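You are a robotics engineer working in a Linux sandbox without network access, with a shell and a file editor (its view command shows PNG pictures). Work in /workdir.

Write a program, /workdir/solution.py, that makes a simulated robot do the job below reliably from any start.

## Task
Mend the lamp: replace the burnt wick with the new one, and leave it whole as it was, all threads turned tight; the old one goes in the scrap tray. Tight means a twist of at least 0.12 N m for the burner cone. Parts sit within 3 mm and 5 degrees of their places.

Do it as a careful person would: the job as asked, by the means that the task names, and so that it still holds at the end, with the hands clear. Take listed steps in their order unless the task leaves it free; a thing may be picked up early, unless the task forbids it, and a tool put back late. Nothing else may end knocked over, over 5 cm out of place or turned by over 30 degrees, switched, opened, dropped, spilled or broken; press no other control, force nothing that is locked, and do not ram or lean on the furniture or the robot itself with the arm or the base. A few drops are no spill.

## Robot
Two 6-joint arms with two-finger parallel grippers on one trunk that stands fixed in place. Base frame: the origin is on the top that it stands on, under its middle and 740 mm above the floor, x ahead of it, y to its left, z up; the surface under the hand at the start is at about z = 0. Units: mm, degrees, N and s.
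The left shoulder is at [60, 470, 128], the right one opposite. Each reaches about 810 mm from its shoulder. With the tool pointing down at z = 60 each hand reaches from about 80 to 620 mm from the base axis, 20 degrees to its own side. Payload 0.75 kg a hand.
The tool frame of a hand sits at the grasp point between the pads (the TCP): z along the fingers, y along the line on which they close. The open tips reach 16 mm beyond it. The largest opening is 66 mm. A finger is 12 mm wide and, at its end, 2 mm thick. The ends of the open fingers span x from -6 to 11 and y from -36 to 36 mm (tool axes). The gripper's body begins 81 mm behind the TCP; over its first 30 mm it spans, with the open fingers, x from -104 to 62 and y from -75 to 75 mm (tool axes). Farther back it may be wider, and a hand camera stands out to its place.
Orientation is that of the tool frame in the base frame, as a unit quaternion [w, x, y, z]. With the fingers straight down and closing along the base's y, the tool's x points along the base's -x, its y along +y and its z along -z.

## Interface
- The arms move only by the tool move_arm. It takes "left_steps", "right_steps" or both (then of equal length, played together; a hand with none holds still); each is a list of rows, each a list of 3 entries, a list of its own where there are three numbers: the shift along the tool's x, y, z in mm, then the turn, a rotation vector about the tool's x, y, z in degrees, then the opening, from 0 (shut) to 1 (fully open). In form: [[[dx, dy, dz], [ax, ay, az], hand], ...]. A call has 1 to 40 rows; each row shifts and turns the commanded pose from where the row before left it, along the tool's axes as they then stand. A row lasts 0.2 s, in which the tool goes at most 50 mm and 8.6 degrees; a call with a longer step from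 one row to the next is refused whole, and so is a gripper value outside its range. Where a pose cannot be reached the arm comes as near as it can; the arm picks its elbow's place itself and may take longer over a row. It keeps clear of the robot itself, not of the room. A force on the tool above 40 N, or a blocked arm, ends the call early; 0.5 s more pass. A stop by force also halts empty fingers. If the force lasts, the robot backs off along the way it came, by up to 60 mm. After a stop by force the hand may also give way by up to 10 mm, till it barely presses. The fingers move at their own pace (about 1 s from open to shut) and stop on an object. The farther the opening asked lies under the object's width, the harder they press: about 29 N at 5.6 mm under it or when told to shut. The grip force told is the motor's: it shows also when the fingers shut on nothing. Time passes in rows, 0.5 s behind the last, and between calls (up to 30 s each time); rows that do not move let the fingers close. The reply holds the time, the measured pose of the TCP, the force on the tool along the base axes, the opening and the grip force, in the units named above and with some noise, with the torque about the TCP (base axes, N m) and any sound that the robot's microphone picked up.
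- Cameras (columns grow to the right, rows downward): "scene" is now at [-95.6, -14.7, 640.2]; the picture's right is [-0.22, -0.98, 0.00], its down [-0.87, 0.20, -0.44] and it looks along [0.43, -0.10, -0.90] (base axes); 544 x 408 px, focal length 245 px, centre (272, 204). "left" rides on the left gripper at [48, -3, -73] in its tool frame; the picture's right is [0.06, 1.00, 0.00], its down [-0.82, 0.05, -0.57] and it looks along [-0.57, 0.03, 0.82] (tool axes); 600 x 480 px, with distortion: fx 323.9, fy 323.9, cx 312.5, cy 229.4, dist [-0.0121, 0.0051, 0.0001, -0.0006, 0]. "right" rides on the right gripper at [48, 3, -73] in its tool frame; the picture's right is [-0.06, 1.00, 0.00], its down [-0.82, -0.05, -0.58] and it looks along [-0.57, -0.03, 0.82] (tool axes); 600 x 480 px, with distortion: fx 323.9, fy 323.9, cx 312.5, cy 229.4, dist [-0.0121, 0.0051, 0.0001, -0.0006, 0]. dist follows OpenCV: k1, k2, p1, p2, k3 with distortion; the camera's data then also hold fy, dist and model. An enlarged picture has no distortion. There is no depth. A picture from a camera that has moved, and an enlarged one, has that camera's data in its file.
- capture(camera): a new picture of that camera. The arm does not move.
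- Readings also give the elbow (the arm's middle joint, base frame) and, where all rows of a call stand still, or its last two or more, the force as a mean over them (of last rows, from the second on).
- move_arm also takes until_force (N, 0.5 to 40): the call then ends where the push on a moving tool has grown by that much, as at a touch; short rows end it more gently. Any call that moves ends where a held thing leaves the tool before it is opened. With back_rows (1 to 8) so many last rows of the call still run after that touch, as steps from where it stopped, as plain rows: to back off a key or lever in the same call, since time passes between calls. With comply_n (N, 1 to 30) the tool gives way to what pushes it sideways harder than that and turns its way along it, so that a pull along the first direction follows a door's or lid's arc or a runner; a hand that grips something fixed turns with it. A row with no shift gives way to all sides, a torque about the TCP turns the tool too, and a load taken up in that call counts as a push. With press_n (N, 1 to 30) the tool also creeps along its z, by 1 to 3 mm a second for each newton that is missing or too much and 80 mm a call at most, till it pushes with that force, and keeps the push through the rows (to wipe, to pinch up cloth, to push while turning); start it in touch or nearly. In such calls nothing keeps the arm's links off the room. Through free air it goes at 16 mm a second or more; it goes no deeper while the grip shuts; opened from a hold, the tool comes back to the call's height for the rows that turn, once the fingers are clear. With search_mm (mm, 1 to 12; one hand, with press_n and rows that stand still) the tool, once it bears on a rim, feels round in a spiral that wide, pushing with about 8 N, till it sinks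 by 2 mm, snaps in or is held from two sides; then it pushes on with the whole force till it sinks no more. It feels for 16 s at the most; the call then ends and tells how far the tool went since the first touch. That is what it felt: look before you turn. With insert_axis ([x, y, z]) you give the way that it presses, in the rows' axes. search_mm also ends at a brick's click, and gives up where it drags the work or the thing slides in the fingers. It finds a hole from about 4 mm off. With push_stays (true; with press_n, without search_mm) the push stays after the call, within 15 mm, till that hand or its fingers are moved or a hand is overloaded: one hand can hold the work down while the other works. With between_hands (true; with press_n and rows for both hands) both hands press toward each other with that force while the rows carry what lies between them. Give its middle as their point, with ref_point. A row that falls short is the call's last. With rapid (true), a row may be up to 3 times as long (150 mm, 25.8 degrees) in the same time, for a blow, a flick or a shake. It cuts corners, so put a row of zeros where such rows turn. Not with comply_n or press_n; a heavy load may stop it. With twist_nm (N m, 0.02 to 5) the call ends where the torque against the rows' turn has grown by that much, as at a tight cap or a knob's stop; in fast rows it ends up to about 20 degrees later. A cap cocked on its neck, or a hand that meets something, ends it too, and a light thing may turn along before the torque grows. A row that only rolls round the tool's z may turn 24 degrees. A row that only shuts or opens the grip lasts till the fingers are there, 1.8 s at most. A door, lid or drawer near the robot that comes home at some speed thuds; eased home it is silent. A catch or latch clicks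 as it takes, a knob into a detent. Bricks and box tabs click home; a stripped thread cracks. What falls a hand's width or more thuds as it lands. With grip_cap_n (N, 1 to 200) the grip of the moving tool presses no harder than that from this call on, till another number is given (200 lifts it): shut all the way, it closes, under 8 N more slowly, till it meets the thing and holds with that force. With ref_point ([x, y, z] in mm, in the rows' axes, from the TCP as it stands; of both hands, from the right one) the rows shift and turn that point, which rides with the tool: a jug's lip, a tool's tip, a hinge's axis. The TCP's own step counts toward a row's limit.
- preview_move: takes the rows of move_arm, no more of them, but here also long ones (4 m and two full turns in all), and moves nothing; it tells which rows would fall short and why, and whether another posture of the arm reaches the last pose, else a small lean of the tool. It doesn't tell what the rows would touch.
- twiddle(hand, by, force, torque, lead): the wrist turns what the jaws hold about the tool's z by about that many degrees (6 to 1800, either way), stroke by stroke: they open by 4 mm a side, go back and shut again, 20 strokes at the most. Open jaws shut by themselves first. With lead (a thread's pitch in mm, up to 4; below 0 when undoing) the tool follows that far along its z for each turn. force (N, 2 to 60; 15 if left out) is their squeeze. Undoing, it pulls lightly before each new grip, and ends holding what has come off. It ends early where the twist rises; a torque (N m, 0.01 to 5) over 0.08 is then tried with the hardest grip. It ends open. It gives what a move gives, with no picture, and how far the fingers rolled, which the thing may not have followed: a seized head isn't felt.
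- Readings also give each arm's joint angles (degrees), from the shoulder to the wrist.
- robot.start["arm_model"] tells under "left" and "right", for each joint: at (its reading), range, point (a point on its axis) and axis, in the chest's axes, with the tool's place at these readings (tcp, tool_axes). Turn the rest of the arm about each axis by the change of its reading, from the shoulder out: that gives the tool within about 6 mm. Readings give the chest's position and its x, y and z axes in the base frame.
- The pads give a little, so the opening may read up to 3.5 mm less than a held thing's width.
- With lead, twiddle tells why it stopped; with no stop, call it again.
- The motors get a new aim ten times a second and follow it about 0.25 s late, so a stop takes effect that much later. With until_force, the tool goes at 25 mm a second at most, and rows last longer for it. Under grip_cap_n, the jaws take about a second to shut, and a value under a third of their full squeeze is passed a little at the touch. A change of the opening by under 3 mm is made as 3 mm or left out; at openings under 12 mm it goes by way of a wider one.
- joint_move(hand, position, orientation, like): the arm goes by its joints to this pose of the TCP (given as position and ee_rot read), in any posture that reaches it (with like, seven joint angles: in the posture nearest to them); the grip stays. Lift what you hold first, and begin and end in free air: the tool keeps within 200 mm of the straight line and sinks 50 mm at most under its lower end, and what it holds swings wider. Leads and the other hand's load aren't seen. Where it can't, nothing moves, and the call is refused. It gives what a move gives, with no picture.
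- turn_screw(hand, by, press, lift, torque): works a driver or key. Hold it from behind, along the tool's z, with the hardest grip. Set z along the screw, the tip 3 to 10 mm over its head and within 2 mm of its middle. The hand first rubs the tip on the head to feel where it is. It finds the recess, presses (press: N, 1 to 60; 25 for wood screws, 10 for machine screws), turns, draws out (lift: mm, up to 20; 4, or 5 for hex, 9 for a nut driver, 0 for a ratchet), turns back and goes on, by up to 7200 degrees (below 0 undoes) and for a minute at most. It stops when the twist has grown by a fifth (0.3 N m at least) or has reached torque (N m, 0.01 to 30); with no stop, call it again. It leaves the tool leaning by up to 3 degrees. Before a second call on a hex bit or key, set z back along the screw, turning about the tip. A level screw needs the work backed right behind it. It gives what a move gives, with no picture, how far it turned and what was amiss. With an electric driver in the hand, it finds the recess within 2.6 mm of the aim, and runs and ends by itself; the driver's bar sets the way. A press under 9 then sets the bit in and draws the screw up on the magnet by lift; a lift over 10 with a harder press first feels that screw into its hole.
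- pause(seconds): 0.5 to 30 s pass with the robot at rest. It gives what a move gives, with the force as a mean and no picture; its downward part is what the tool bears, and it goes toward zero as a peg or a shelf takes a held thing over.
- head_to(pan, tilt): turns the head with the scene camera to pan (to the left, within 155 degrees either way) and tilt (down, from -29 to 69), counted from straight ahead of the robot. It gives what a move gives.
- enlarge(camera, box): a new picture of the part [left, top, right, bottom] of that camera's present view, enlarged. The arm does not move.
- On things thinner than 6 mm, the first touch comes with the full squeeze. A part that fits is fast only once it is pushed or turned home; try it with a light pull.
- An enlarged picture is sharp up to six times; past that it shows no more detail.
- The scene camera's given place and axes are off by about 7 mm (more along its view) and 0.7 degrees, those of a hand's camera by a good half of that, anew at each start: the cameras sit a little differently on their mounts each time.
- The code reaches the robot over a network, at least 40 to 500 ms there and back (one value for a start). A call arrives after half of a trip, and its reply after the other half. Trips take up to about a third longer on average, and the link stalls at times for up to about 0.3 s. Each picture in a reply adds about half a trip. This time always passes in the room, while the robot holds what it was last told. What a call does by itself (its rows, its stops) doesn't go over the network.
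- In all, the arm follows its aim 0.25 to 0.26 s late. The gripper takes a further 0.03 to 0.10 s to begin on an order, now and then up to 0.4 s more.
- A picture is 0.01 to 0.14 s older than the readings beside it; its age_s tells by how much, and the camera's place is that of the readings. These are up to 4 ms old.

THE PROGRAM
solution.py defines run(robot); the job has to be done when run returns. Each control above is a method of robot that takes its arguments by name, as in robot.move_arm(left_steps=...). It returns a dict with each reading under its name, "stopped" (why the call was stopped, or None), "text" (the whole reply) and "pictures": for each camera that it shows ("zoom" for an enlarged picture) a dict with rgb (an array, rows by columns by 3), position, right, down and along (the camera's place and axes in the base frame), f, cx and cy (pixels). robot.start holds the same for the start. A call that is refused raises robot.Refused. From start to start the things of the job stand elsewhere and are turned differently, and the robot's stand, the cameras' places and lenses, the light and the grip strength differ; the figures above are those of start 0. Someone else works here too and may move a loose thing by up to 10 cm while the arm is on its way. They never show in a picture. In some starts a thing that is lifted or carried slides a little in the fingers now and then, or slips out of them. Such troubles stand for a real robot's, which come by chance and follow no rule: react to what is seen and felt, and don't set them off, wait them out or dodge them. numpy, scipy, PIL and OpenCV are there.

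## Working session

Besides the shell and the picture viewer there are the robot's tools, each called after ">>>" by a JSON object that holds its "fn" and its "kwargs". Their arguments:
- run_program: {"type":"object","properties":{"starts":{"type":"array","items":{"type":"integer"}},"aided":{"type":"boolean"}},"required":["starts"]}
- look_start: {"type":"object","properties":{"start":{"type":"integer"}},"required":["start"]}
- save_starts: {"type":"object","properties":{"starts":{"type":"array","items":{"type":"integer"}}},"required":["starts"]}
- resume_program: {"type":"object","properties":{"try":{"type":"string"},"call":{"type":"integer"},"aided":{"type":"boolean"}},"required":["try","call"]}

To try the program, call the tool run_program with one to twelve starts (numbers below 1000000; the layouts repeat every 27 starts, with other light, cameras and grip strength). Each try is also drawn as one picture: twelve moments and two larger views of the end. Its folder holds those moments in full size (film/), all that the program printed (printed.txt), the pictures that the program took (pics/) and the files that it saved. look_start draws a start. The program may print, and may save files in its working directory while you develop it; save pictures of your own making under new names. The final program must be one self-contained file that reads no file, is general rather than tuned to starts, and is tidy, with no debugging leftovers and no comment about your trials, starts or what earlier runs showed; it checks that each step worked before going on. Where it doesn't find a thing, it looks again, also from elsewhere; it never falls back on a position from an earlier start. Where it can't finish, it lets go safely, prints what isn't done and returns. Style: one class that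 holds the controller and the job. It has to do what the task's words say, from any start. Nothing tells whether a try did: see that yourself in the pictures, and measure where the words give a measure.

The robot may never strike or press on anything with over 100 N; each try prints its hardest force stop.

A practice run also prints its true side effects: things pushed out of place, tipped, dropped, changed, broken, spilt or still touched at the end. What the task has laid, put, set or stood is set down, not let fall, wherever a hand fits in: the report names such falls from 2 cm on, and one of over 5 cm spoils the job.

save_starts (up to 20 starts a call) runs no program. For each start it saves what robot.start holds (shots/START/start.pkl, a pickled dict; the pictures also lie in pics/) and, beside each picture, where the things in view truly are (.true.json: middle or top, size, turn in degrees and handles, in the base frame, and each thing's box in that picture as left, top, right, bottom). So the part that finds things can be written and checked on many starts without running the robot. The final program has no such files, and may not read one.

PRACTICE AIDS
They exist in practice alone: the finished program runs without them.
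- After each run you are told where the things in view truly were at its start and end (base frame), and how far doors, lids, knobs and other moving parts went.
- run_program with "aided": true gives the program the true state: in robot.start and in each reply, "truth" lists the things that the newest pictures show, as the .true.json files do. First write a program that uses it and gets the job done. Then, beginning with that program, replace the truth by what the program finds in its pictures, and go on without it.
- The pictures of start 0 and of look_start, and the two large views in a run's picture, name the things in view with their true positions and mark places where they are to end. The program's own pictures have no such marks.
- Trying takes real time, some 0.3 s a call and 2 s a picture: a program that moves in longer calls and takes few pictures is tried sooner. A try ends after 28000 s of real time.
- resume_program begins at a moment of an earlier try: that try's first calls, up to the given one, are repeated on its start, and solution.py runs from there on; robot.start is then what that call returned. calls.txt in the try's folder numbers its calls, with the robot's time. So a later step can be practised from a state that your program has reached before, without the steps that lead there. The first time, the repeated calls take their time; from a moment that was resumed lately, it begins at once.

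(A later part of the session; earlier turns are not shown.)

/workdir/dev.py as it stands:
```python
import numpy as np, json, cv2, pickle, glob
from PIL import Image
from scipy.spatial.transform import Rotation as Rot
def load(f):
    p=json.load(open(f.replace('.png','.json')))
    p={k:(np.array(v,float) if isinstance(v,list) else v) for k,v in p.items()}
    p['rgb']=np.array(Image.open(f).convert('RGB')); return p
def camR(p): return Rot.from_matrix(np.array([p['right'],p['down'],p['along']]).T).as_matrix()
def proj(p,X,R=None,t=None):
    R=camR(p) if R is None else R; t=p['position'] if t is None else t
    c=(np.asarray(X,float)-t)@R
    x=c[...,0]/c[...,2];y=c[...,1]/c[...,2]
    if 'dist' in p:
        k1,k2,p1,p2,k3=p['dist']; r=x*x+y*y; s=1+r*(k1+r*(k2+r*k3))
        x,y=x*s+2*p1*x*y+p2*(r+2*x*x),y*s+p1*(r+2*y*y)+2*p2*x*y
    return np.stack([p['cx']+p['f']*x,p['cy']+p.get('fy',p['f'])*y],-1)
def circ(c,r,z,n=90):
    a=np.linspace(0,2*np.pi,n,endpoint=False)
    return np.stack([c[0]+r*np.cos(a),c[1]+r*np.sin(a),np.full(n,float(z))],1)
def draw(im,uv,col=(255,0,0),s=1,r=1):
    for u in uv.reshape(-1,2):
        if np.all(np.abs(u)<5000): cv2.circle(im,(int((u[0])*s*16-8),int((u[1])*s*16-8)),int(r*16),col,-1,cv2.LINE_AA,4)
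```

```bash
cd /workdir; cat src/d_plan.py; sed -n 1,250p src/e_job.py
```

```text
    # ---------------------------------------------------------------- planning

    def hand_points(self, hand, opening):
        """Points on the fingers, the gripper's body and what it holds, in the tool frame."""
        points = [(x, side * (opening / 2 + y), 16.7 - depth)
                  for depth, side in product((0, 6, 14, 24, 36, 50, 65, 80), (1, -1))
                  for x, y in product((-2 - 0.17 * depth, 9 + 0.23 * depth), (0, 2 + 0.3 * depth))]
        for x, y, z in product(np.linspace(-104, 62, 7), np.linspace(-75, 75, 7), (-81, -111, -160)):
            if z == -81 or abs(y) == 75 or abs(x + 21) == 83:
                rounded = 110 / max(np.hypot(x, y), 110)
                points.append((x * rounded, y * rounded, z))
        if self.held(hand):
            point, axes = self.local_pose(self.held(hand))
            points += [point + axes @ (r * np.cos(angle), r * np.sin(angle), z)
                       for r, z in self.bands(self.held(hand))[0].reshape(-1, 2)[::3]
                       for angle in np.radians(np.arange(0, 360, 45))]
        return np.array(points)

    def distance(self, name, points):
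        """About how far points are from a thing; below zero inside it or under an overhang."""
        point, axes = self.pose(name)
        x, y, z = np.moveaxis((points - point) @ axes, -1, 0)
        if name in FACES:
            half, (y0, z0), (y1, z1), _ = FACES[name][0]
            above = ((z - z0) * (y1 - y0) - (y - y0) * (z1 - z0)) / np.hypot(y1 - y0, z1 - z0)
            return np.max([np.abs(x) - half, y0 - y, y - y1, z - z1, above], axis=0)
        radius, nearest = np.hypot(x, y), np.inf
        for r0, z0, r1, z1 in self.bands(name)[0]:
            if z1 > z0:
                nearest = np.minimum(nearest, np.maximum(radius - max(r0, r1), np.maximum(-z, z - z1)))
        return nearest

    def room(self, points, ignore=()):
        """How far points are from the robot's trunk and from all that stands on the table."""
        x, y, z = np.moveaxis(points, -1, 0)
        gaps = [np.hypot(x - MAST_TOP[0] * z / MAST_TOP[2], y) - 25, np.maximum(np.hypot(x, y) - 55, z - 105)]
        gaps += [np.maximum(np.hypot(x - at[0], y - at[1]) - 110, z - at[2]) for at in self.shoulder.values()]
        gaps += [self.distance(name, points) for name, thing in self.things.items() if not thing.hand and name not in ignore]
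        return np.min(gaps, axis=0)

    def clearance(self, hand, joints, opening, ignore=()):
        """Least room round the arm, its hand and its load, for arrays of joint readings.

        The table counts for the gripper's body, and for all of the hand unless it is ignored.
        """
        elbow, wrist, point, axes = self.links(hand, joints + self.offsets(hand))
        own = self.hand_points(hand, opening)
        points = point[..., None, :] + own @ np.swapaxes(axes, -1, -2)
        share = np.linspace(0, 1, 7)[:, None]
        arm = np.concatenate([elbow[..., None, :] + share * (end - elbow)[..., None, :]
                              for end in (wrist, (elbow + self.shoulder[hand]) / 2)], axis=-2)
        low = points[..., own[:, 2] < -80 if "table" in ignore else slice(None), 2]
        return np.min([self.room(points, ignore).min(-1), self.room(arm, ignore).min(-1) - 45, low.min(-1)], axis=0)

    def choose(self, hand, points, axes, rises, opening, ignore, costs=0.0):
        """Cost and index of the best of some tool poses, from which the tool must also rise so far."""
        joints = self.joints_for(hand, points[:, None] + np.outer(rises, UP), axes[:, None])
        slack = np.minimum(joints - JOINT_LOW, JOINT_HIGH - joints)
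        cramped = np.maximum(1 - slack / (20, 8, 45, 40, 8, 20), 0) ** 2
        costs = costs + 4 * cramped.sum(-1).max(-1) + np.abs(joints[:, 0]) @ (0, 0, 0, 0.01, 0, 0.003)
        costs = np.where(self.within_range(joints).all(1), costs, np.inf)
        best = np.inf, 0
        for index in np.argsort(costs):
            if costs[index] >= best[0]:
                break
            room = self.clearance(hand, joints[index], opening, ignore).min()
            if room > 3:
                best = min(best, (costs[index] + 5 * max(1 - room / 25, 0) ** 2, index))
        return best

    def travel(self, hand, goal):
        """Go to joint readings by the quickest way that keeps clear of everything."""
        start, detours = self.joints[hand], []
        for joints in (start, goal):
            point, axes = self.tool(hand, joints)
            raised = self.joints_for(hand, point + np.outer((30, 70, 120, 180, 250), UP), axes)
            drawn_in = [np.r_[joints[0], arm, joints[5]] for arm in ((-27, 90, 0, 117), (-5, 70, 0, 115))]
            swung_ahead = [np.r_[share * joints[0], joints[1:]] for share in (0.88, 0.72)]
            detours.append([joints, *raised[self.within_range(raised)], *drawn_in, *swung_ahead])
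        ways = [self.through([start, first, second, goal]) for first, second in product(*detours)]
        best = np.inf, None
        for path in sorted(ways, key=len):
            if len(path) < best[0]:
                room = self.clearance(hand, np.vstack([start, path]), self.width(hand))
                points = self.tool(hand, np.vstack([start, path]))[0]
                wanted = np.min([room[end] + 0.3 * np.linalg.norm(points - points[end], axis=1) for end in (0, -1)], axis=0)
                if room.min() > min(room[0], room[-1], 10) - 3:
                    best = min(best, (len(path) + 2 * np.max(np.minimum(wanted, 30) - room), path), key=lambda way: way[0])
        if best[1] is None:
            raise RuntimeError(f"the {hand} hand finds no clear way")
        if not self.follow(hand, best[1]):
            raise LookupError("lamp", f"or something else has stopped the {hand} hand")

    def through(self, corners):
        """Joint readings, row by row, along straight legs between corners."""
        legs = [a + np.outer(self.easing(np.abs((b - a) / JOINT_PACE).max()), b - a)
                for a, b in zip(corners, corners[1:]) if np.abs(b - a).max() > 1e-6]
        return np.vstack(legs or corners[-1:])

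    def go(self, hand, point, axes):
        """Travel to a true pose, after the other arm has got out of the way."""
        for other in set(HANDS) - {hand}:
            self.stow(other)
        self.travel(hand, self.joints_for(hand, point, axes))

    def lookout(self, hand, inward, reach=180, height=360):
        """Joint readings for looking over the table from a waist turned inward by so much."""
        heading = -inward if hand == "left" else inward
        point = self.shoulder[hand] * (1, 1, 0) + self.about(2, heading) @ (reach, 0, height)
        return self.joints_for(hand, point, self.pointing_down(heading))

    def stow(self, hand):
        if abs(self.tool(hand)[0][1]) < 380 or self.tool(hand)[0][2] < 300:
            self.travel(hand, self.lookout(hand, 20))

    # ----------------------------------------------------------------- finding

    def survey(self):
        """Views of the whole table, from the scene camera and from each free hand."""
        views = []
        for hand in HANDS:
            self.stow(hand)
        for hand in HANDS:
            if not self.held(hand):
                self.fingers(hand, FULL_OPENING)
                for inward in (35, 65, 90) if hand == "left" else (65, 90):
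                    self.travel(hand, self.lookout(hand, inward))
                    views.append(self.snap(hand))
        return views + [self.snap("scene")]

    def stances(self, name, lying=False):
        """The heights and axes in which a thing may rest on the table."""
        if name in FACES:
            yaws = range(-140, -39, 10) if name == "leaflet" else range(0, 180, 12)
            return [(0, self.about(2, yaw)) for yaw in yaws]
        if lying:
            return [(self.foot_height(name, LYING[name]), self.about(2, yaw) @ self.about(1, LYING[name]))
                    for yaw in range(0, 360, 20)]
        return [(0, np.eye(3))]

    def foot_height(self, name, tilt):
        """How high the middle of a part's foot is when the part touches the ground at a tilt."""
        r, z = self.bands(name)[0].reshape(-1, 2).T
        angle = np.radians(tilt)[..., None]
        return np.max(r * np.sin(angle) - z * np.cos(angle), axis=-1)

    def find(self, name, views):
        """Seek a thing in views, rather upright than lying, and keep its pose; tell whether it was found."""
        found = self.search(views, name, self.stances(name), CELL.get(name, 120))
        if name in LYING and (not found or found[0][0] < 0.8):
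            found += self.search(views, name, self.stances(name, True), 160)
        score, pose = max(found, key=lambda each: each[0] + 0.12 * each[1][1][2, 2], default=(0, None))
        if score < 0.6:
            return False
        self.put(name, *pose, sigma=(25, 25, 0.1, 0.05, 0.05, 5))
        for view in views:
            self.measure(view, name, 6 + view.focal[0] * self.wobble(view), loose=(0,) * 6, least=0.45)
        return True

    def look_around(self, names):
        """Find things, looking again from other places if one does not show."""
        views, reaches = self.survey(), [400, 320]
        for name in names:
            while not self.find(name, views):
                if not reaches:
                    if name in BYSTANDERS:
                        break
                    raise RuntimeError(f"the {name} is nowhere to be seen")
                reach = reaches.pop()
                for hand in HANDS:
                    if not self.held(hand):
                        for inward in (50, 85):
                            self.travel(hand, self.lookout(hand, inward, reach, 320))
                            views.append(self.snap(hand))
                        self.stow(hand)

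    def check_load(self, hand):
        """See how a hand holds its load; tell whether the load showed."""
        return self.measure(self.snap(hand), self.held(hand), 25, loose=(3, 0, 6, 0, 3, 0))

    def sight(self, hand, name, radius=25):
        """Measure a thing with a hand's camera and return the view."""
        view = self.snap(hand)
        if not self.measure(view, name, radius, loose=(15, 15, 0, 0, 0, 10 * (name == "tray" or self.lies(name)))):
            raise LookupError(name, "is not where it was")
        return view

    def study_load(self, hand, point, axes):
        """Check the load at a tool pose beside this one, where the bare table is behind it."""
        foot = self.local_pose(self.held(hand))[0]
        sight = axes @ (foot - self.mount[hand][0])
        shifts = np.vstack([self.about(2, np.arange(0, 360, 20)) @ (radius, 0, 0) for radius in (80, 130)])
        points, feet = point + shifts, point + shifts + axes @ foot
        behind = feet + np.multiply.outer(np.linspace(0, 1, 7), sight * feet[0, 2] / -sight[2])[:, None]
        crowded = np.maximum(np.linspace(45, 75, 7)[:, None] - self.room(behind), 0)
        costs = 0.1 * crowded.mean(0) + 0.2 * crowded.max(0) + 0.01 * np.linalg.norm(shifts, axis=1)
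        cost, index = self.choose(hand, points, np.array([axes] * len(points)), (0,), self.width(hand), (), costs)
        self.go(hand, points[index] if cost < np.inf else point, axes)
        self.check_load(hand)

    def face(self, hand, name):
        """Go to where the lamp or the tray is in plain view of a hand's camera; tell whether the hand reaches."""
        back, height = (210, 250) if self.held(hand) == "shade" else (15, 190 if name == "tray" else self.top(name) + 90)
        heading, lean = np.reshape(np.meshgrid(range(0, 360, 15), (0, -15, 15, -30, 30)), (2, -1))
        axes = self.pointing_down(heading, lean)
        points = self.where(name) + axes @ (back, 0, -height)
        cost, index = self.choose(hand, points, axes, (0,), self.width(hand), (), 0.1 * np.abs(lean))
        if cost < np.inf:
            self.go(hand, points[index], axes[index])
        return cost < np.inf

    def sits(self, view, name):
        """Whether a view shows a part upright in its seat; if so it counts as on the lamp."""
        others = [other for other in self.on_lamp if other != name]
        self.stack(others + [name])
        self.measure(view, "lamp", 40)
        self.stack(others)
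        self.put(name, *self.seat_pose(name), sigma=(0,) * 6)
        found = self.best_fit(view, name, 12, (1.5, 1.5, 1.5, 1.5, 1.5, 0))
        del self.things[name]
        if found and found.merit > 0.23:
            self.stack(others + [name])
        return name in self.on_lamp

    def in_tray(self, hand, name):
        """Whether a hand's camera, brought over the tray, shows a part in it."""
        if not self.face(hand, "tray"):
            return False
        view = self.sight(hand, "tray", 60)
        stances = [(height + TRAY_FLOOR, axes) for lying in (True, False) for height, axes in self.stances(name, lying)]
        found = self.search([view], name, stances, 120, [(middle - 60, middle + 60) for middle in self.where("tray")[:2]])
        return any(score > 0.3 and self.distance("tray", point + self.top(name) / 2 * axes[:, 2] * (1, 1, 0)) < -3
                   for score, (point, axes) in found)

    def lies(self, name):
        return self.pose(name)[1][2, 2] < 0.7

    # ---------------------------------------------------------------- handling

    def stack(self, parts):
        """Record which parts are on the lamp; they are seen as one thing with it."""
        self.on_lamp = parts
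        self.shapes["lamp"] = PROFILES["lamp"] + [[(r, z + PARTS[name].seat, surface) for r, z, surface in line]
                                                  for name in parts for line in PROFILES[name]]

    def top(self, name):
        return self.bands(name)[0][:, 1::2].max()

    def top_without(self, name):
        """Height of the lamp without one of its parts."""
        return max([134] + [PARTS[other].seat + self.top(other) for other in self.on_lamp if other != name])

    def seat_pose(self, name):
        return self.where("lamp") + PARTS[name].seat * UP, np.eye(3)

    def part_pose(self, name):
        return self.seat_pose(name) if name in self.on_lamp else self.pose(name)

    def grasp_point(self, name, axes, pose=None):
        """Where the grasp point of a tool with these axes has to be to grip a part."""
        point, own_axes = pose or self.part_pose(name)
        pad = (2, 0, 14) if own_axes[2, 2] < 0.7 else (0, 0, 10) if name == "cone" else (2, 0, 10)
        return point + PARTS[name].grip * own_axes[:, 2] - axes @ pad

    def plan_grasp(self, hand, name, lean, support):
        """The best grasp of a part with the fingers at an angle to its axis, and how far to rise before and after."""
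        point, own_axes = self.seat_pose(name) if support == "lamp" else self.pose(name)
        axes = own_axes @ self.pointing_down(np.arange(0, 360, 15), lean)
        slant = np.degrees(np.arccos(-axes[:, 2, 2].clip(-1, 1)))
        costs = 0.03 * (abs(lean) + slant) + 5 * (abs(lean) > 60)
        costs[(np.abs(axes[:, 2, 1]) > 0.05) | (slant > 50) | (slant > 1) * (name == "cone" and own_axes[2, 2] > 0.7)] = np.inf
        points = self.grasp_point(name, axes, (point, own_axes))
        top = max(point[2] + self.top(name) * own_axes[2, 2], self.top_without(name) * (support == "lamp"))
        hover = max(top + 33 - points[0, 2], 40)
        lift = max(hover, (self.top_without(name) + 12 - point[2]) * (support == "lamp"))
        cost, index = self.choose(hand, points, axes, (0, hover, lift), PARTS[name].width + 24, (support, "table"), costs)
        return SimpleNamespace(cost=cost, hand=hand, axes=axes[index], hover=hover, lift=lift, support=support)

    def best_grasp(self, name, wanted, place):
        """The best grasp by either hand, seeing to it that a part for the lamp can be put on as it is held."""
        grasps = []
        for hand, lean in product([self.lamp_hand] if name in self.on_lamp else HANDS, LEANS):
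            grasp = self.plan_grasp(hand, name, lean, "lamp" if name in self.on_lamp else name)
            if place == "lamp" and grasp.cost < np.inf:
                grasp.cost += min(self.plan_grasp(hand, name, lean, "lamp").cost if hand == wanted else np.inf, 8)
            else:
                grasp.cost += 8 * (hand != wanted)
            grasps.append(grasp)
        return min(grasps, key=lambda grasp: grasp.cost)

    def close_on(self, name, grasp):
        """Look at a part from above, go down round it and shut the fingers."""
        hand, axes, part = grasp.hand, grasp.axes, PARTS[name]
        self.fingers(hand, FULL_OPENING)
        self.go(hand, self.grasp_point(name, axes) + grasp.hover * UP, axes)
        self.sight(hand, grasp.support, 70)
        self.move(hand, self.grasp_point(name, axes) + grasp.hover * UP, axes, within=2)
        self.sight(hand, grasp.support)
        self.fingers(hand, part.width + 24)
        self.move(hand, self.grasp_point(name, axes), axes, step=8, within=1.2)
        self.measure(self.snap(hand), grasp.support, 12)
        self.squeeze(hand, name)

    def squeeze(self, hand, name):
        self.relax(hand)
        if abs(self.fingers(hand, 0, grip_cap_n=PARTS[name].squeeze) - PARTS[name].width + 1) > 4.5:
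            raise LookupError(name, "has been missed by the fingers")

    def pick(self, name, grasp):
        """Take a part up and tell which hand holds it."""
        if grasp.cost == np.inf:
            raise RuntimeError(f"no hand can get at the {name}")
        hand = grasp.hand
        raised = 0.0
        if name == "cone" and name in self.on_lamp:
            raised = self.unscrew(grasp)
        else:
            self.close_on(name, grasp)
        (point, axes), (tool_point, tool_axes) = self.part_pose(name), self.tool(hand)
        point = point + raised * UP
        grip = (point + PARTS[name].grip * axes[:, 2] - tool_point) @ tool_axes * (1, 0, 1)
        along = axes[:, 2] @ tool_axes
        axes = self.about(1, np.degrees(np.arctan2(along[0], along[2])))
        self.put(name, grip - PARTS[name].grip * axes[:, 2], axes, hand, sigma=(0.8, 0.2, 1.5, 0.3, 0.5, 0))
        self.stack([other for other in self.on_lamp if other != name])
        self.doubt("lamp", (1, 1))
        self.move(hand, tool_point + (grasp.lift - raised) * UP, grasp.axes, step=10)
        return hand

    def tool_for(self, hand, foot, axes):
        """Tool poses at which the held part has its foot and axes so."""
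        point, own_axes = self.local_pose(self.held(hand))
        tool_axes = axes @ own_axes.T
        return foot - tool_axes @ point, tool_axes

    def release(self, hand, name, rise):
        """Open the fingers on a part, a little higher up if they are caught, and draw the hand up."""
        width = PARTS[name].width
        self.relax(hand)
        self.things.pop(self.held(hand), None)
        for _ in range(4):
            if self.fingers(hand, width + 16) > width + 10:
                break
            self.fingers(hand, width + 1)
            self.rise(hand, 4, step=2)
        self.rise(hand, rise, step=8)
        self.fingers(hand, FULL_OPENING)

    def free_spots(self, name, hands, wanted_room):
        """Spots on the table for a part, and what speaks against each."""
        spots = np.array([(x, y, 0.0) for x in range(20, 381, 20) for y in range(-340, 341, 20)])
        room = self.room(spots + 10 * UP) - self.bands(name)[0][:, 0::2].max()
        costs = 0.1 * np.maximum(wanted_room - room, 0) + 0.003 * np.linalg.norm(spots - self.where("lamp"), axis=1)
        for other in self.things.keys() & {"lamp", "tray", "new wick", "cone"} - {name}:
            needed = 170 if name == "chimney" or other == "lamp" else 110
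            costs += 0.04 * np.maximum(needed - np.linalg.norm(spots - self.where(other), axis=1), 0)
        for hand in hands:
            costs += 0.02 * np.maximum(np.linalg.norm(spots[:, :2] - self.shoulder[hand][:2], axis=1) - 470, 0)
        best = [index for index in np.argsort(costs) if room[index] > 25][:60]
        return spots[best], costs[best]

    def set_down(self, hand, foot, axes):
        """Lower the held part till it rests at a pose, and let it go."""
        name = self.held(hand)
        point, tool_axes = self.tool_for(hand, foot, axes)
```

```bash
cd /workdir; sed -n 251,540p src/e_job.py; cat dbg.py exp.py
```

```text
        self.move(hand, point + 10 * UP, tool_axes, step=10)
        self.feel_down(hand, point, tool_axes, 15)
        point = np.r_[self.where(name)[:2], foot[2]]
        self.release(hand, name, 50)
        self.put(name, point, axes, sigma=(2, 2, 0.1, 0.05, 0.05, 0))

    def park(self, hand, name, taker):
        """Stand the held part on a free spot where a hand can take it again.

        A part that is held crosswise is laid down instead, so that it can be gripped at a slant.
        """
        tilt = LYING[name] * 1.0 if self.local_pose(name)[1][2, 2] > -0.4 else 0.0
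        spots, costs = self.free_spots(name, {hand, taker}, 130 if tilt else 60)
        spot, yaw, spin = np.reshape(np.meshgrid(range(len(spots)), range(0, 360, 20), (0, 180)[:1 + bool(tilt)]), (3, -1))
        axes = self.about(2, yaw) @ self.about(1, tilt) @ self.about(2, spin)
        feet = spots[spot] + self.foot_height(name, tilt) * UP
        outward = (feet - self.shoulder[taker]) * (1, 1, 0)
        costs = costs[spot] + 6 * np.abs(np.sum(axes[..., 2] * outward, axis=1)) / np.linalg.norm(outward, axis=1)
        points, tool_axes = self.tool_for(hand, feet, axes)
        cost, index = self.choose(hand, points, tool_axes, (0, 45), PARTS[name].width + 24, ("table",), costs)
        if cost == np.inf:
            raise RuntimeError(f"there is no room to set the {name} down")
        self.go(hand, points[index] + 45 * UP, tool_axes[index])
        self.check_load(hand)
        self.set_down(hand, feet[index], axes[index])
        self.sight(hand, name)

    def scrap(self, hand, name):
        """Lay the held wick in the tray, slanting so that it comes to lie; tell whether the hand reaches."""
        yaw, spin, tilt = np.reshape(np.meshgrid(range(0, 360, 15), (0, 180), (30, 38, 70, LYING[name])), (3, -1))
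        axes = self.about(2, yaw) @ self.about(1, tilt) @ self.about(2, spin)
        offsets = self.about(2, yaw) @ (-22, 0, TRAY_FLOOR) + np.outer(self.foot_height(name, tilt), UP)
        for looked in (False, True):
            points, tool_axes = self.tool_for(hand, self.where("tray") + offsets, axes)
            costs = 0.1 * np.maximum(38 - tilt, 0) + 100 * np.maximum(tool_axes[:, 2, 2] + 0.7, 0)
            cost, index = self.choose(hand, points, tool_axes, (0, 60), 30, ("table", "tray"), costs)
            if cost > 8 + 2 * looked:
                return False
            if not looked:
                self.face(hand, "tray")
                self.check_load(hand)
                self.sight(hand, "tray", 60)
        self.go(hand, points[index] + 60 * UP, tool_axes[index])
        self.set_down(hand, self.where("tray") + offsets[index], axes[index])
        del self.things[name]
        if not self.in_tray(hand, name):
            raise LookupError(name, "does not show in the tray")
        return True

    def plan_seating(self, hand, name, above):
        """How to turn the held part so that the hand can lower it onto the lamp; None if it cannot."""
        if hand != self.lamp_hand or self.local_pose(name)[1][2, 2] > -0.85:
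            return None
        spins = self.about(2, np.arange(0, 360, 10))
        points, axes = self.tool_for(hand, self.seat_pose(name)[0], spins)
        costs = 0.0
        if name == "cone":
            costs = 0.1 * np.abs(self.joints_for(hand, points, axes)[:, 5] - self.stroke_range(hand)[0])
        cost, index = self.choose(hand, points, axes, (0, above), PARTS[name].width + 20, ("lamp",), costs)
        return spins[index] if cost < np.inf else None

    def fit_on(self, hand, name):
        """Put the held part in its seat, trying a little beside if it meets the rim; tell whether this grip will do."""
        part = PARTS[name]
        above = self.top_without(name) + 12 - part.seat
        for attempt in range(7):
            spin = self.plan_seating(hand, name, above)
            if spin is not None:
                if name == "shade":
                    self.face(hand, "lamp")
                    self.sight(hand, "lamp", 60)
                else:
                    self.study_load(hand, *self.tool_for(hand, self.seat_pose(name)[0] + (above + 10) * UP, spin))
                spin = self.plan_seating(hand, name, above)
            if spin is None:
                return False
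            if self.seat(hand, name, spin, above, self.about(2, 137 * attempt) @ (0.9 * np.sqrt(attempt), 0, 0)):
                break
        else:
            return False
        if name == "cone":
            self.screw_on(hand)
        self.release(hand, name, max(self.top_without(name), part.seat + self.top(name)) + 40 - self.tool(hand)[0][2])
        self.doubt("lamp", (1, 1))
        if not self.sits(self.snap(hand), name):
            raise LookupError(name, "does not show in its seat")
        return True

    def seat(self, hand, name, spin, above, aside):
        """Lower the held part toward its seat from so far above; tell whether it went in, else lift it again."""
        entry, rest = PARTS[name].entry, THREAD_LENGTH * (name == "cone")

        def pose(height):
            return self.tool_for(hand, self.seat_pose(name)[0] + aside + height * UP, spin)

        def aim(radius):
            return self.check_load(hand) if name == "shade" else self.sight(hand, "lamp", radius)

        tip = self.local_pose(name)[0]
        self.go(hand, *pose(above))
        aim(50)
        self.move(hand, *pose(above), step=8, within=1.5, tip=tip)
        self.move(hand, *pose(rest + entry + 8), step=8, within=1.0, tip=tip)
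        aim(20)
        self.move(hand, *pose(rest + entry + 3), step=8, within=0.7, tip=tip)
        if self.feel_down(hand, *pose(rest), 3 if name == "cone" else 8) < min(0.5 * entry, 5):
            return True
        self.relax(hand)
        self.move(hand, *pose(above), step=6)
        return False

    # -------------------------------------------------------------- the thread

    def cone_joints(self, hand, height, spin):
        """Joint readings for gripping the cone, so far above its seat, with the wrist at an angle."""
        point = self.where("lamp") + (PARTS["cone"].seat + PARTS["cone"].grip + 10 + height) * UP
        heading = np.degrees(np.arctan2(*(point - self.shoulder[hand])[1::-1]))
        joints = self.joints_for(hand, point, self.pointing_down(heading))
        return joints + np.multiply.outer(spin - joints[5], np.eye(6)[5])

    def stroke_range(self, hand):
        """The widest range through which the wrist can turn over the lamp without meeting anything."""
        spins = np.arange(-150, 151, 10)
        free = self.clearance(hand, self.cone_joints(hand, 0, spins), 50, ("lamp",)) > 3
        runs = np.split(spins, np.flatnonzero(np.diff(free)) + 1)[int(not free[0])::2]
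        if not runs:
            raise RuntimeError("there is no room to turn the cone")
        return max(runs, key=len)[[0, -1]]

    def turn(self, hand, by, press, pace, **options):
        """Turn the gripped cone along its thread, pressing the lamp down so that it does not turn too.

        Tells how far the wrist went, whether it went all the way, and the twist at the end.
        """
        start, (point, axes) = self.joints[hand], self.tool(hand)
        change = self.joints_for(hand, point - THREAD_PITCH * by / 360 * UP, axes) - start + by * np.eye(6)[5]
        lead = self.push_lead(hand, -press * UP)
        self.play(hand, np.array([start + lead] * 2))
        count = int(abs(by) / pace) + 1
        done = self.play(hand, start + lead + np.outer(np.r_[1:count + 1, count, count] / count, change), **options)
        twist = self.reading[hand + "_ft_torque"][2]
        self.relax(hand)
        self.state[self.slot["lamp"][:2]] += (self.tool(hand)[0] - point)[:2]
        self.doubt("lamp", (1, 1))
        return SimpleNamespace(angle=abs(self.joints[hand][5] - start[5]), done=done, twist=twist)

    def regrip(self, hand, height, spin):
        """Let the cone go, turn the wrist back well above it and grip it again."""
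        self.release(hand, "cone", 30)
        self.follow(hand, self.through([self.joints[hand], self.cone_joints(hand, height + 30, spin)]))
        self.sight(hand, "lamp", 60)
        self.fingers(hand, 56)
        self.move(hand, *self.tool(hand, self.cone_joints(hand, height + 25, spin)), step=6)
        self.move(hand, *self.tool(hand, self.cone_joints(hand, height, spin)), step=6, within=1.2)
        self.squeeze(hand, "cone")

    def unscrew(self, grasp):
        """Grip the cone, turn it off its thread and lift it a little; tell how far above its seat it is."""
        hand, needed = grasp.hand, THREAD_ANGLE + 90
        low, high = self.stroke_range(hand)
        grasp.axes = self.tool(hand, self.cone_joints(hand, 0, high))[1]
        self.close_on("cone", grasp)
        turned = self.turn(hand, -40, 6, 4).angle
        while turned < 4 * THREAD_ANGLE:
            turned += self.turn(hand, max(low - self.joints[hand][5], turned - needed), 3, 8).angle
            if turned > needed - 10:
                point, grasp.axes = self.tool(hand)
                self.rise(hand, 10, step=5)
                lamp = self.best_fit(self.snap(hand), "lamp", 25, (3, 3, 10, 0, 0, 0))
                if not lamp or self.pose("lamp", lamp.state)[0][2] < 4:
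                    return THREAD_LENGTH + self.tool(hand)[0][2] - point[2]
                self.move(hand, point, step=3)
                self.relax(hand)
                needed += high - low
            self.regrip(hand, min(THREAD_PITCH * turned / 360, THREAD_LENGTH), high)
        raise RuntimeError("the cone does not come off its thread")

    def screw_on(self, hand):
        """Turn the cone down its thread till it meets its seat, then tighten it."""
        low, high = self.stroke_range(hand)
        turned = 0.0
        del self.things["cone"]
        self.stack(self.on_lamp + ["cone"])
        while turned < 2.5 * THREAD_ANGLE:
            self.regrip(hand, max(THREAD_LENGTH - THREAD_PITCH * turned / 360, 0), low)
            stroke = self.turn(hand, max(high - 20 - self.joints[hand][5], 10), 3, 6, twist_nm=0.1)
            turned += stroke.angle
            if not stroke.done and any(self.turn(hand, by, 3, 2).twist > TIGHT_TWIST for by in (10, 7, 7)):
                if turned < 0.7 * THREAD_ANGLE:
                    raise LookupError("cone", "has jammed on its thread")
                return
        raise LookupError("cone", "does not get tight")

    # ----------------------------------------------------------------- the job

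    def bring(self, name, place):
        """Take a part to the table, the tray or the lamp, by way of the table if it must change hands."""
        wanted, missing = self.lamp_hand, []
        for _ in range(10):
            try:
                while missing:
                    self.recover(missing[-1])
                    missing.pop()
                if name not in self.things and name not in self.on_lamp:
                    if place == "tray" and any(self.in_tray(hand, name) for hand in HANDS):
                        return
                    self.look_around([name])
                hand = self.things[name].hand if name in self.things else None
                hand = hand or self.pick(name, self.best_grasp(name, wanted, place))
                if place == "table":
                    return self.park(hand, name, wanted)
                if self.scrap(hand, name) if place == "tray" else self.fit_on(hand, name):
                    return
                if place == "tray":
                    wanted = HANDS[hand == "left"]
                self.park(hand, name, wanted)
            except LookupError as mishap:
                print("The", *mishap.args)
                missing.append(mishap.args[0])
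        raise RuntimeError(f"the {name} could not be brought to the {place}")

    def back_off(self):
        """Free the fingers of what they have not taken hold of, and draw low hands straight up."""
        for hand in HANDS:
            if not self.held(hand):
                self.fingers(hand, self.width(hand) + 20)
            point, axes = self.tool(hand)
            heights = [height for height in (30, 60, 90, 140) if point[2] + height < 330
                       and self.within_range(self.joints_for(hand, point + height * UP, axes))]
            if heights:
                self.rise(hand, heights[-1])

    def recover(self, name):
        """After a mishap, find the lamp or the tray again, or see whether a lost part is in its seat."""
        self.back_off()
        if name in self.on_lamp or name not in PARTS:
            return self.look_around(["lamp" if name in PARTS else name])
        self.things.pop(name, None)
        if all(PARTS[other].seat <= PARTS[name].seat for other in self.on_lamp):
            self.fingers(self.lamp_hand, FULL_OPENING)
            self.face(self.lamp_hand, "lamp")
            self.sits(self.snap(self.lamp_hand), name)

    def prepare(self):
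        """Learn how the hands' cameras sit, find everything and choose the hand that works on the lamp."""
        self.stack(["burnt wick", "cone", "chimney", "shade"])
        for hand in HANDS:
            if not self.measure(self.view_of(hand, self.robot.start["pictures"][hand]), "fingers", 40):
                self.travel(hand, self.lookout(hand, 35))
                self.measure(self.snap(hand), "fingers", 40)
        self.look_around(["lamp", "leaflet", "tray", "block", "new wick"])
        self.lamp_hand = min(HANDS, key=lambda hand: np.linalg.norm(self.where("lamp") - self.shoulder[hand]))

    def withdraw(self):
        """Set down what the hands still hold and draw them back."""
        self.back_off()
        for hand in HANDS:
            if self.held(hand):
                self.park(hand, self.held(hand), hand)
        for hand in HANDS:
            self.stow(hand)

    def attempt(self, action, *arguments):
        """Do a piece of the job and tell whether it worked."""
        try:
            action(*arguments)
        except (RuntimeError, LookupError, ValueError, self.robot.Refused) as trouble:
            print("Trouble:", *trouble.args)
            return False
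        return True

    def mend(self):
        """Do the steps in order. Only a burnt wick that is lost on its way to the tray does not stop the rest."""
        undone = list(STEPS)
        for name, place in STEPS if self.attempt(self.prepare) else ():
            if self.attempt(self.bring, name, place):
                undone.remove((name, place))
            elif place != "tray" or name in self.on_lamp or not self.attempt(self.withdraw):
                break
        self.attempt(self.withdraw)
        if undone:
            print("Not done:", ", ".join(f"{name} to the {place}" for name, place in undone))
        else:
            print("The lamp is mended and the burnt wick is in the tray.")
import pickle, copy, time, traceback, functools
np.set_printoptions(precision=1, suppress=True, linewidth=200)
LOG = open('log.txt', 'w')
def say(*a):
    print(*a, file=LOG, flush=True)


class Spy:
    def __init__(self, robot):
        self.robot, self.start, self.Refused = robot, robot.start, robot.Refused
        self.log, self.shots, self.truth = [('start', {}, self.lean(robot.start))], 0, {}
        self.note(robot.start)

    @staticmethod
    def lean(r):
        d = dict(r)
        d['pictures'] = {c: {a: b for a, b in p.items() if a != 'rgb'} for c, p in r.get('pictures', {}).items()}
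        d.pop('arm_model', None)
        return d

    def note(self, r):
        for t in r.get('truth') or []:
            if 'centre' in t: self.truth[t['name']] = t

    def __getattr__(self, name):
        def call(**kw):
            r = getattr(self.robot, name)(**kw)
            self.log.append((name, kw, self.lean(r)))
            self.note(r)
            self.shots += bool(r.get('pictures'))
            if r.get('stopped') or name not in ('move_arm', 'capture', 'enlarge') or 'out of reach' in r['text'] or 'sound' in r['text'].lower():
                say('   !! call', len(self.log) - 1, name, '|', r.get('stopped'), '|', ' '.join(l for l in r['text'].splitlines() if not l.startswith(('left_', 'right_', 'chest', 'head', 'clock')))[:300])
            return r
        return call


TRUE = {'lamp': 'blue lamp base', 'cone': 'burner cone', 'chimney': 'glass chimney', 'shade': 'lamp shade', 'tray': 'scrap tray'}
class Dev(LampMender):
    KEEP = ('state', 'covariance', 'slot', 'things', 'shapes', 'joints', 'on_lamp', 'lamp_hand')

    def __init__(self, robot):
        self.records = []
        super().__init__(Spy(robot))

    def stamp(self):
        return 'c%d t%.0f' % (len(self.robot.log) - 1, self.reading['clock'])

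    def view_of(self, camera, picture):
        view = super().view_of(camera, picture)
        view.shot = self.robot.shots
        self.record(view, 'snap', ())
        return view

    def record(self, view, what, args):
        d = {k: copy.deepcopy(getattr(self, k)) for k in self.KEEP}
        d['reading'] = Spy.lean(self.reading)
        self.records.append(dict(self=d, shot=view.shot, camera=view.camera, what=what, args=args, call=len(self.robot.log) - 1, truth=dict(self.robot.truth)))

    def true_of(self, name):
        t = self.robot.truth.get(TRUE.get(name, name))
        return 'true %s z%.0f tilt %s yaw %s' % (np.array(t['centre'][:2]), t['foot_top_z'][0], t['tilt'], t['yaw']) if t else ''

    def best_fit(self, *a):
        self.last_fit = super().best_fit(*a); return self.last_fit

    def sits(self, view, name):
        self.record(view, 'sits', (name,)); r = super().sits(view, name); f = self.last_fit
        say('     ', self.stamp(), 'shot', view.shot, 'sits', name, r, f and 'm%.2f q%.2f s%.0f d%s' % (f.merit, f.quality, f.strain, (f.state - self.state)[self.slot[name]]), self.true_of(name), '|', self.true_of('lamp')); return r

    def in_tray(self, hand, name):
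        r = super().in_tray(hand, name); say('      in_tray', r, self.true_of(name)); return r

    def attempt(self, action, *a):
        def logged(*a):
            try: action(*a)
            except Exception: say(traceback.format_exc()); raise
        return super().attempt(logged, *a)

    def recover(self, name):
        say('  #### recover', name); return super().recover(name)

    def seat(self, hand, name, *a):
        self.checkpoint('seat_' + name.replace(' ', '')); r = super().seat(hand, name, *a); self.checkpoint('seated_' + name.replace(' ', '')); say('    SEAT', r); return r

    def measure(self, view, name, *a, **k):
        self.record(view, 'measure', (name, a, k))
        self.last_fit = None
        before = self.local_pose(name)[0].copy() if name in self.things else 0
        ok = super().measure(view, name, *a, **k)
        f = self.last_fit
        extra = ''
        if name in self.things:
            extra = '%s d%s' % (self.where(name), self.local_pose(name)[0] - before)
            if self.things[name].hand: extra += ' inhand %s rot %s' % (self.local_pose(name)[0], self.state[self.slot[name]][3:5])
        say('     ', self.stamp(), 'shot', view.shot, 'rec', len(self.records) - 1, view.camera, 'measure', name, 'ok' if ok else 'NO', f and ('m%.2f q%.2f s%.0f' % (f.merit, f.quality, f.strain)), extra, self.true_of(name))
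        return ok

    def search(self, views, name, *a, **k):
        t = time.time()
        found = super().search(views, name, *a, **k)
        say('     search', name, '%.0fs' % (time.time() - t), [(round(s, 2), p[0].round().tolist()) for s, p in found[:4]])
        return found

    def tell(self, hand, tag, aim=None):
        p, R = self.tool(hand)
        r = self.reading
        say('   ', self.stamp(), tag, hand, 'tcp', p, '' if aim is None else 'err %s' % (p - aim), 'F', r[hand + '_contact_force'], 'Tz', r[hand + '_ft_torque'][2], 'w', r[hand + '_grip_width'], 'q', self.joints[hand].round())

    def move(self, hand, point, *a, **k):
        n = len(self.robot.log); r = super().move(hand, point, *a, **k); self.tell(hand, 'move*%d' % (len(self.robot.log) - n), point); return r

    def travel(self, hand, goal):
        super().travel(hand, goal); self.tell(hand, 'travel', self.tool(hand, goal)[0])

    def feel_down(self, hand, point, *a):
        self.feeling = point
        try: return super().feel_down(hand, point, *a)
        finally: self.feeling = None

    def follow(self, hand, *a, **k):
        r = super().follow(hand, *a, **k)
        if getattr(self, 'feeling', None) is not None: self.tell(hand, '  feel %.1f' % (self.tool(hand, a[0][-1])[0][2] - self.feeling[2]), self.feeling)
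        return r

    def squeeze(self, hand, name):
        try: super().squeeze(hand, name)
        finally: self.tell(hand, 'squeeze %s' % self.reading[hand + '_grasp_force'])

    def relax(self, hand):
        r, p = self.reading, self.tool(hand)[0]; super().relax(hand)
        say('    relax: F', r[hand + '_contact_force'], 'Tz', r[hand + '_ft_torque'][2], 'moved', self.tool(hand)[0] - p)

    def turn(self, hand, by, *a, **k):
        r = super().turn(hand, by, *a, **k); self.tell(hand, 'turn %.0f %s -> %.0f %s tw%.2f' % (by, a, r.angle, r.done, r.twist))
        if self.robot.truth: self.robot.capture(camera=hand); say('        ', self.true_of('lamp'), '|', self.true_of('cone'))
        return r

    def choose(self, hand, points, axes, *a):
        r = super().choose(hand, points, axes, *a); len(a[0]) == 2 and say('    choose', hand, '%.1f' % r[0], points[r[1]], 'z', axes[r[1]][:, 2].round(2).tolist()); return r

    def pick(self, name, g):
        say('    grasp', g.hand, '%.1f' % g.cost, 'z', g.axes[:, 2].round(2).tolist(), 'hover %.0f lift %.0f' % (g.hover, g.lift)); return super().pick(name, g)

    def bring(self, name, place):
        self.checkpoint('%s>%s' % (name.replace(' ', ''), place)); say('=====', self.stamp(), name, place); return super().bring(name, place)

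    def dump(self):
        pickle.dump(dict(points=getattr(self, 'points', {}), log=self.robot.log, records=self.records, last={k: getattr(self, k) for k in self.KEEP}), open('log.pkl', 'wb'))

    def checkpoint(self, tag):
        d = copy.deepcopy({k: v for k, v in self.__dict__.items() if k not in ('robot', 'records', 'points', 'last_fit', 'reading')})
        d['reading'] = Spy.lean(self.reading)
        self.__dict__.setdefault('points', {})[tag] = (len(self.robot.log) - 1, d)

    @classmethod
    def restore(cls, robot, blob):
        import base64, zlib
        self = cls.__new__(cls)
        self.__dict__.update(pickle.loads(zlib.decompress(base64.b64decode(blob))))
        self.robot, self.records = Spy(robot), []
        return self
def run(robot):
    m = Dev(robot)
    try:
        m.mend()
        print('finished', m.stamp())
    except Exception as e:
        say(traceback.format_exc()); print('FAILED', m.stamp(), repr(e))
    finally:
        m.dump()
```

```bash
cd /workdir; cat rec.py t9.py t10.py t8.py; ls runs | tail -30 | tr '\n' ' '; du -sh runs; df -h /workdir | tail -1
```

```text
from core import *
import dev,pickle,glob,copy
from vis0 import tile
np.set_printoptions(precision=2,suppress=True,linewidth=190)
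class Run:
    def __init__(s,name):
        s.d='runs/'+name; s.L=pickle.load(open(s.d+'/log.pkl','rb')); s.recs=s.L['records']
        fs=sorted(glob.glob(s.d+'/pics/*.png')); first=[f for f in fs if '/000_' in f]; s.first=first; n=sum(bool(x[2].get('pictures')) for x in s.L['log'][1:]); s.fs=[None]+[f for f in fs if f not in first][-n:]
        s.start=pickle.load(open('shots/0/start.pkl','rb'))
    def file(s,r):
        return s.fs[r['shot']] if r['shot'] else s.d+'/pics/000_%s.png'%r['camera']
    def at(s,k,shapes=True):
        r=s.recs[k]
        class R: start=s.start
        m=LampMender(R); keep=m.shapes; m.__dict__.update(copy.deepcopy(r['self']))
        if not shapes or not m.shapes: m.shapes=keep
        p=dev.load(s.file(r)); v=m.view_of(r['camera'],p); v.rgb=p['rgb']
        r0=[x for x in s.recs if x['shot']==r['shot'] and x['camera']==r['camera']][0]
        if v.camera in HANDS: v.joints=r0['self']['joints'][v.camera]; v.width=r0['self']['reading'][v.camera+'_grip_width']
        return m,v,r
    def shot(s,n,**k):
        return s.at([i for i,r in enumerate(s.recs) if r['shot']==n][0],**k)
def over(m,v,names,s=1,state=None,gamma=.75):
    im=(255*(v.rgb/255.)**gamma).astype(np.uint8)
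    if s!=1: im=cv2.resize(im,None,fx=s,fy=s,interpolation=cv2.INTER_CUBIC)
    for n in names:
        e=m.outline(v,n)
        if not len(e.points): continue
        uv=m.project(v,n,e.points,state)+.5; g=e.steps.any(1); dev.draw(im,uv[g],s=s,r=.8); dev.draw(im,uv[~g],(0,255,0),s=s,r=.8)
    return im
from rec import *
import sys,glob
out=[]
for run in sorted(sum((glob.glob('runs/%s*'%p) for p in sys.argv[1:]),[])):
    R=Run(run[5:])
    c0=R.L['points']['shade>lamp'][0]
    ks=[k for k,r in enumerate(R.recs) if r['what']=='measure' and r['args'][0]=='shade' and r['call']>c0 and r['self']['things']['shade'].hand]
    for k in ks:
        m,v,r=R.at(k)
        if m.where('shade')[2]>160: continue
        m.measure(v,'shade',25,loose=(3,0,6,0,3,0))
        T=r['truth']; true=np.subtract(T['lamp shade']['centre'],T['blue lamp base']['centre'])[:2]
        def rel():
            p,A=m.pose('shade'); return (p+38*A[:,2]-m.where('lamp'))[:2]
        a=rel(); f=m.best_fit(v,'lamp',30,(3,3,0,0,0,0))
        if not f: print('none',run,k,m.where('shade')); continue
        m.adopt('lamp',f,(3,3,0,0,0,0)); b=rel()
        out.append(np.r_[a-true,b-true,f.merit]); 
        if np.abs(out[-1][:4]).max()>1.8 or f.merit<.25: print(run[5:],k,(a-true).round(1),(b-true).round(1),'m%.2f q%.2f s%.0f'%(f.merit,f.quality,f.strain))
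out=np.array(out); print(len(out),out.mean(0),out.std(0),np.percentile(out[:,4],(0,10,50)))
from rec import *
import sys
R=Run(sys.argv[1]); last=None
log={int(l.split('rec ')[1].split()[0]):l for l in open(R.d+'/log.txt') if ' rec ' in l}
for k,r in enumerate(R.recs[:int(sys.argv[2])]):
    if r['what']=='measure':
        s=R.recs[k+1]['self']; l=log[k]
        if 'None' in l: continue
        sl=s['slot']['left']
        print(k,r['shot'],' '.join(l.split('rec ')[1].split()[1:]).replace('measure ','').replace('[ ','[')[:88].ljust(88), s['state'][sl][:6].round(1),np.sqrt(s['covariance'][sl[0],sl[0]]).round(2))
import re,glob,sys,numpy as np
np.set_printoptions(precision=1,suppress=True,linewidth=200)
rows={}
for f in sorted(sum((glob.glob('runs/%s*/log.txt'%p) for p in sys.argv[1:]),[])):
    name=None; last=None
    for l in open(f):
        if l.startswith('====='): name=' '.join(l.split()[3:-1])
        m=re.search(r'feel ([-0-9.]+) .*err \[([^]]*)\]',l)
        if m: last=float(m.group(2).split()[2])
        if 'SEAT' in l: rows.setdefault((name,'True' in l),[]).append(last)
        m=re.search(r'sits (.*) True m([0-9.]+).* d\[([^]]*)\].*?tilt (\d+)',l)
        if m:
            d=np.array(m.group(3).split(),float); rows.setdefault((name,'tilt'),[]).append(round(np.hypot(d[3],d[4]),1)); rows.setdefault((name,'dz'),[]).append(d[2]);  rows.setdefault((name,'truetilt'),[]).append(int(m.group(4)))
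for k in sorted(rows,key=str): a=np.sort(rows[k]); print(k,len(a),a[:3],np.median(a),a[-6:])
023_start20 023_start24 023_start3 023_start4 023_start7 023_start8 024_start11 024_start12 024_start13 024_start14 024_start16 024_start17 024_start18 024_start19 024_start21 024_start5 024_start6 024_start9 025_start13 025_start21 025_start22 025_start23 025_start25 025_start26 025_start31 025_start35 025_start38 025_start41 025_start46 025_start47 2.8G	runs
/dev/vda        252G  4.4G   77G   6% /
```

```bash
cd /workdir; cat t11.py; cat t12.py | head -60; diff -r src src_025 && echo same
```

```text
from rec import *
import sys,glob,os
TRUE={'lamp':'blue lamp base','tray':'scrap tray'}
def setup(run):
    R=Run(run)
    snaps=[k for k,r in enumerate(R.recs) if r['what']=='snap' and 1<=r['shot']<=6]
    views=[R.at(k)[1] for k in snaps]
    m=R.at(snaps[-1])[0]
    poses={}
    for k,r in enumerate(R.recs):
        if r['what']=='measure' and r['args'][0] not in poses and r['args'][0]!='fingers' and r['shot']<=6:
            mm=R.at(k)[0]; poses[r['args'][0]]=mm.pose(r['args'][0]); T=r['truth']
    return m,views,poses,T
SIG=(25,25,.1,.05,.05,5)
def rad(m,v): return 6+v.focal[0]*m.wobble(v)
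def plain(m,views,name):
    for v in views: m.measure(v,name,rad(m,v),loose=(0,)*6,least=.45)
def greedy(m,views,name,least=.45,key=lambda f,m,v,n:f.merit):
    views=list(views)
    while views:
        fits=[(m.best_fit(v,name,rad(m,v),(0,)*6),v) for v in views]
        fits=[(f,v) for f,v in fits if f]
        if not fits: break
        f,v=max(fits,key=lambda e:key(e[0],m,e[1],name))
        if f.merit<least: break
        m.adopt(name,f,(0,)*6); views=[w for _,w in fits if w is not v]
def central(m,v,name):
    p,A=m.eye(v); d=m.where(name)+50*UP-p; return -(d@A[:,2])/np.linalg.norm(d)
def centred(m,views,name,least=.45):
    for v in sorted(views,key=lambda v:central(m,v,name)): m.measure(v,name,rad(m,v),loose=(0,)*6,least=least)
def pseudo(m,views,poses,T):
    m=copy.deepcopy(m); P=m.covariance.copy(); n=len(P)
    for rep in range(2):
        m.covariance[:]=0; m.covariance[:n,:n]=P
        for name,(p,A) in poses.items():
            t=T.get(TRUE.get(name,name))
            if t and name!='new wick' or t and not t['tilt']: m.put(name,np.r_[t['centre'][:2],0],m.about(2,t['yaw']),sigma=(.5,.5,.1,.05,.05,.5))
            else: continue
        for name in ('tray','new wick','lamp','leaflet'):
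            if name in m.things: greedy(m,views,name,.35)
    return m
def score(m,ps):
    out=[]
    for h in HANDS:
        for name in ('lamp','tray'):
            p=ps.where(name)+150*UP; d=p-m.shoulder[h]; 
            for lean in (0,20,40,60):
                q=ps.joints_for(h,p,m.pointing_down(np.degrees(np.arctan2(d[1],d[0])),lean))
                if np.isfinite(q).all(): break
            out.append(np.linalg.norm((m.tool(h,q)[0]-m.where(name))-(ps.tool(h,q)[0]-ps.where(name))))
    return np.array(out)
if __name__=='__main__':
    for run in sys.argv[2:]:
        run=os.path.basename(run)
        m0,views,poses,T=setup(run)
        f='cal/%s.pkl'%run
        if not os.path.exists(f): ps=pseudo(m0,views,poses,T); pickle.dump({k:v for k,v in ps.__dict__.items() if k not in('robot','reading')},open(f,'wb'))
        ps=copy.deepcopy(m0); ps.__dict__.update(pickle.load(open(f,'rb')))
        res=[]
        for var in sys.argv[1].split(','):
            m=copy.deepcopy(m0)
            for name,pose in poses.items(): m.put(name,*pose,sigma=SIG); globals()[var](m,views,name)
            res.append(score(m,ps).round())
        print(run,ps.offsets('left').round(1),*res,flush=True)
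from t11 import *
def run_var(m,views,poses,order,names,reps):
    P=m.covariance.copy(); n=len(P)
    for rep in range(reps):
        ps={k:(m.pose(k) if rep else poses[k]) for k in names if k in poses}
        m.covariance[:]=0; m.covariance[:n,:n]=P
        for name,pose in ps.items(): m.put(name,*pose,sigma=SIG); order(m,views,name)
def low(m,v,n): centred(m,v,n,.35)
def glow(m,v,n): greedy(m,v,n,.35)
ALL=('lamp','leaflet','tray','block','new wick'); MAIN=('lamp','tray','new wick')
V=dict(c1=(centred,ALL,1),c2=(centred,ALL,2),m1=(centred,MAIN,1),m2=(centred,MAIN,2),l1=(low,ALL,1),l2=(low,ALL,2),ml2=(low,MAIN,2),g2=(glow,ALL,2),p1=(plain,ALL,1))
if __name__=='__main__':
  for run in sys.argv[2:]:
    run=os.path.basename(run)
    m0,views,poses,T=setup(run)
    ps=copy.deepcopy(m0); ps.__dict__.update(pickle.load(open('cal/%s.pkl'%run,'rb')))
    res=[]
    for var in sys.argv[1].split(','):
        m=copy.deepcopy(m0); run_var(m,views,poses,*V[var]); res.append(np.nanmax(score(m,ps)).round())
    print(run,*['%3d'%x for x in res],flush=True)
same
```

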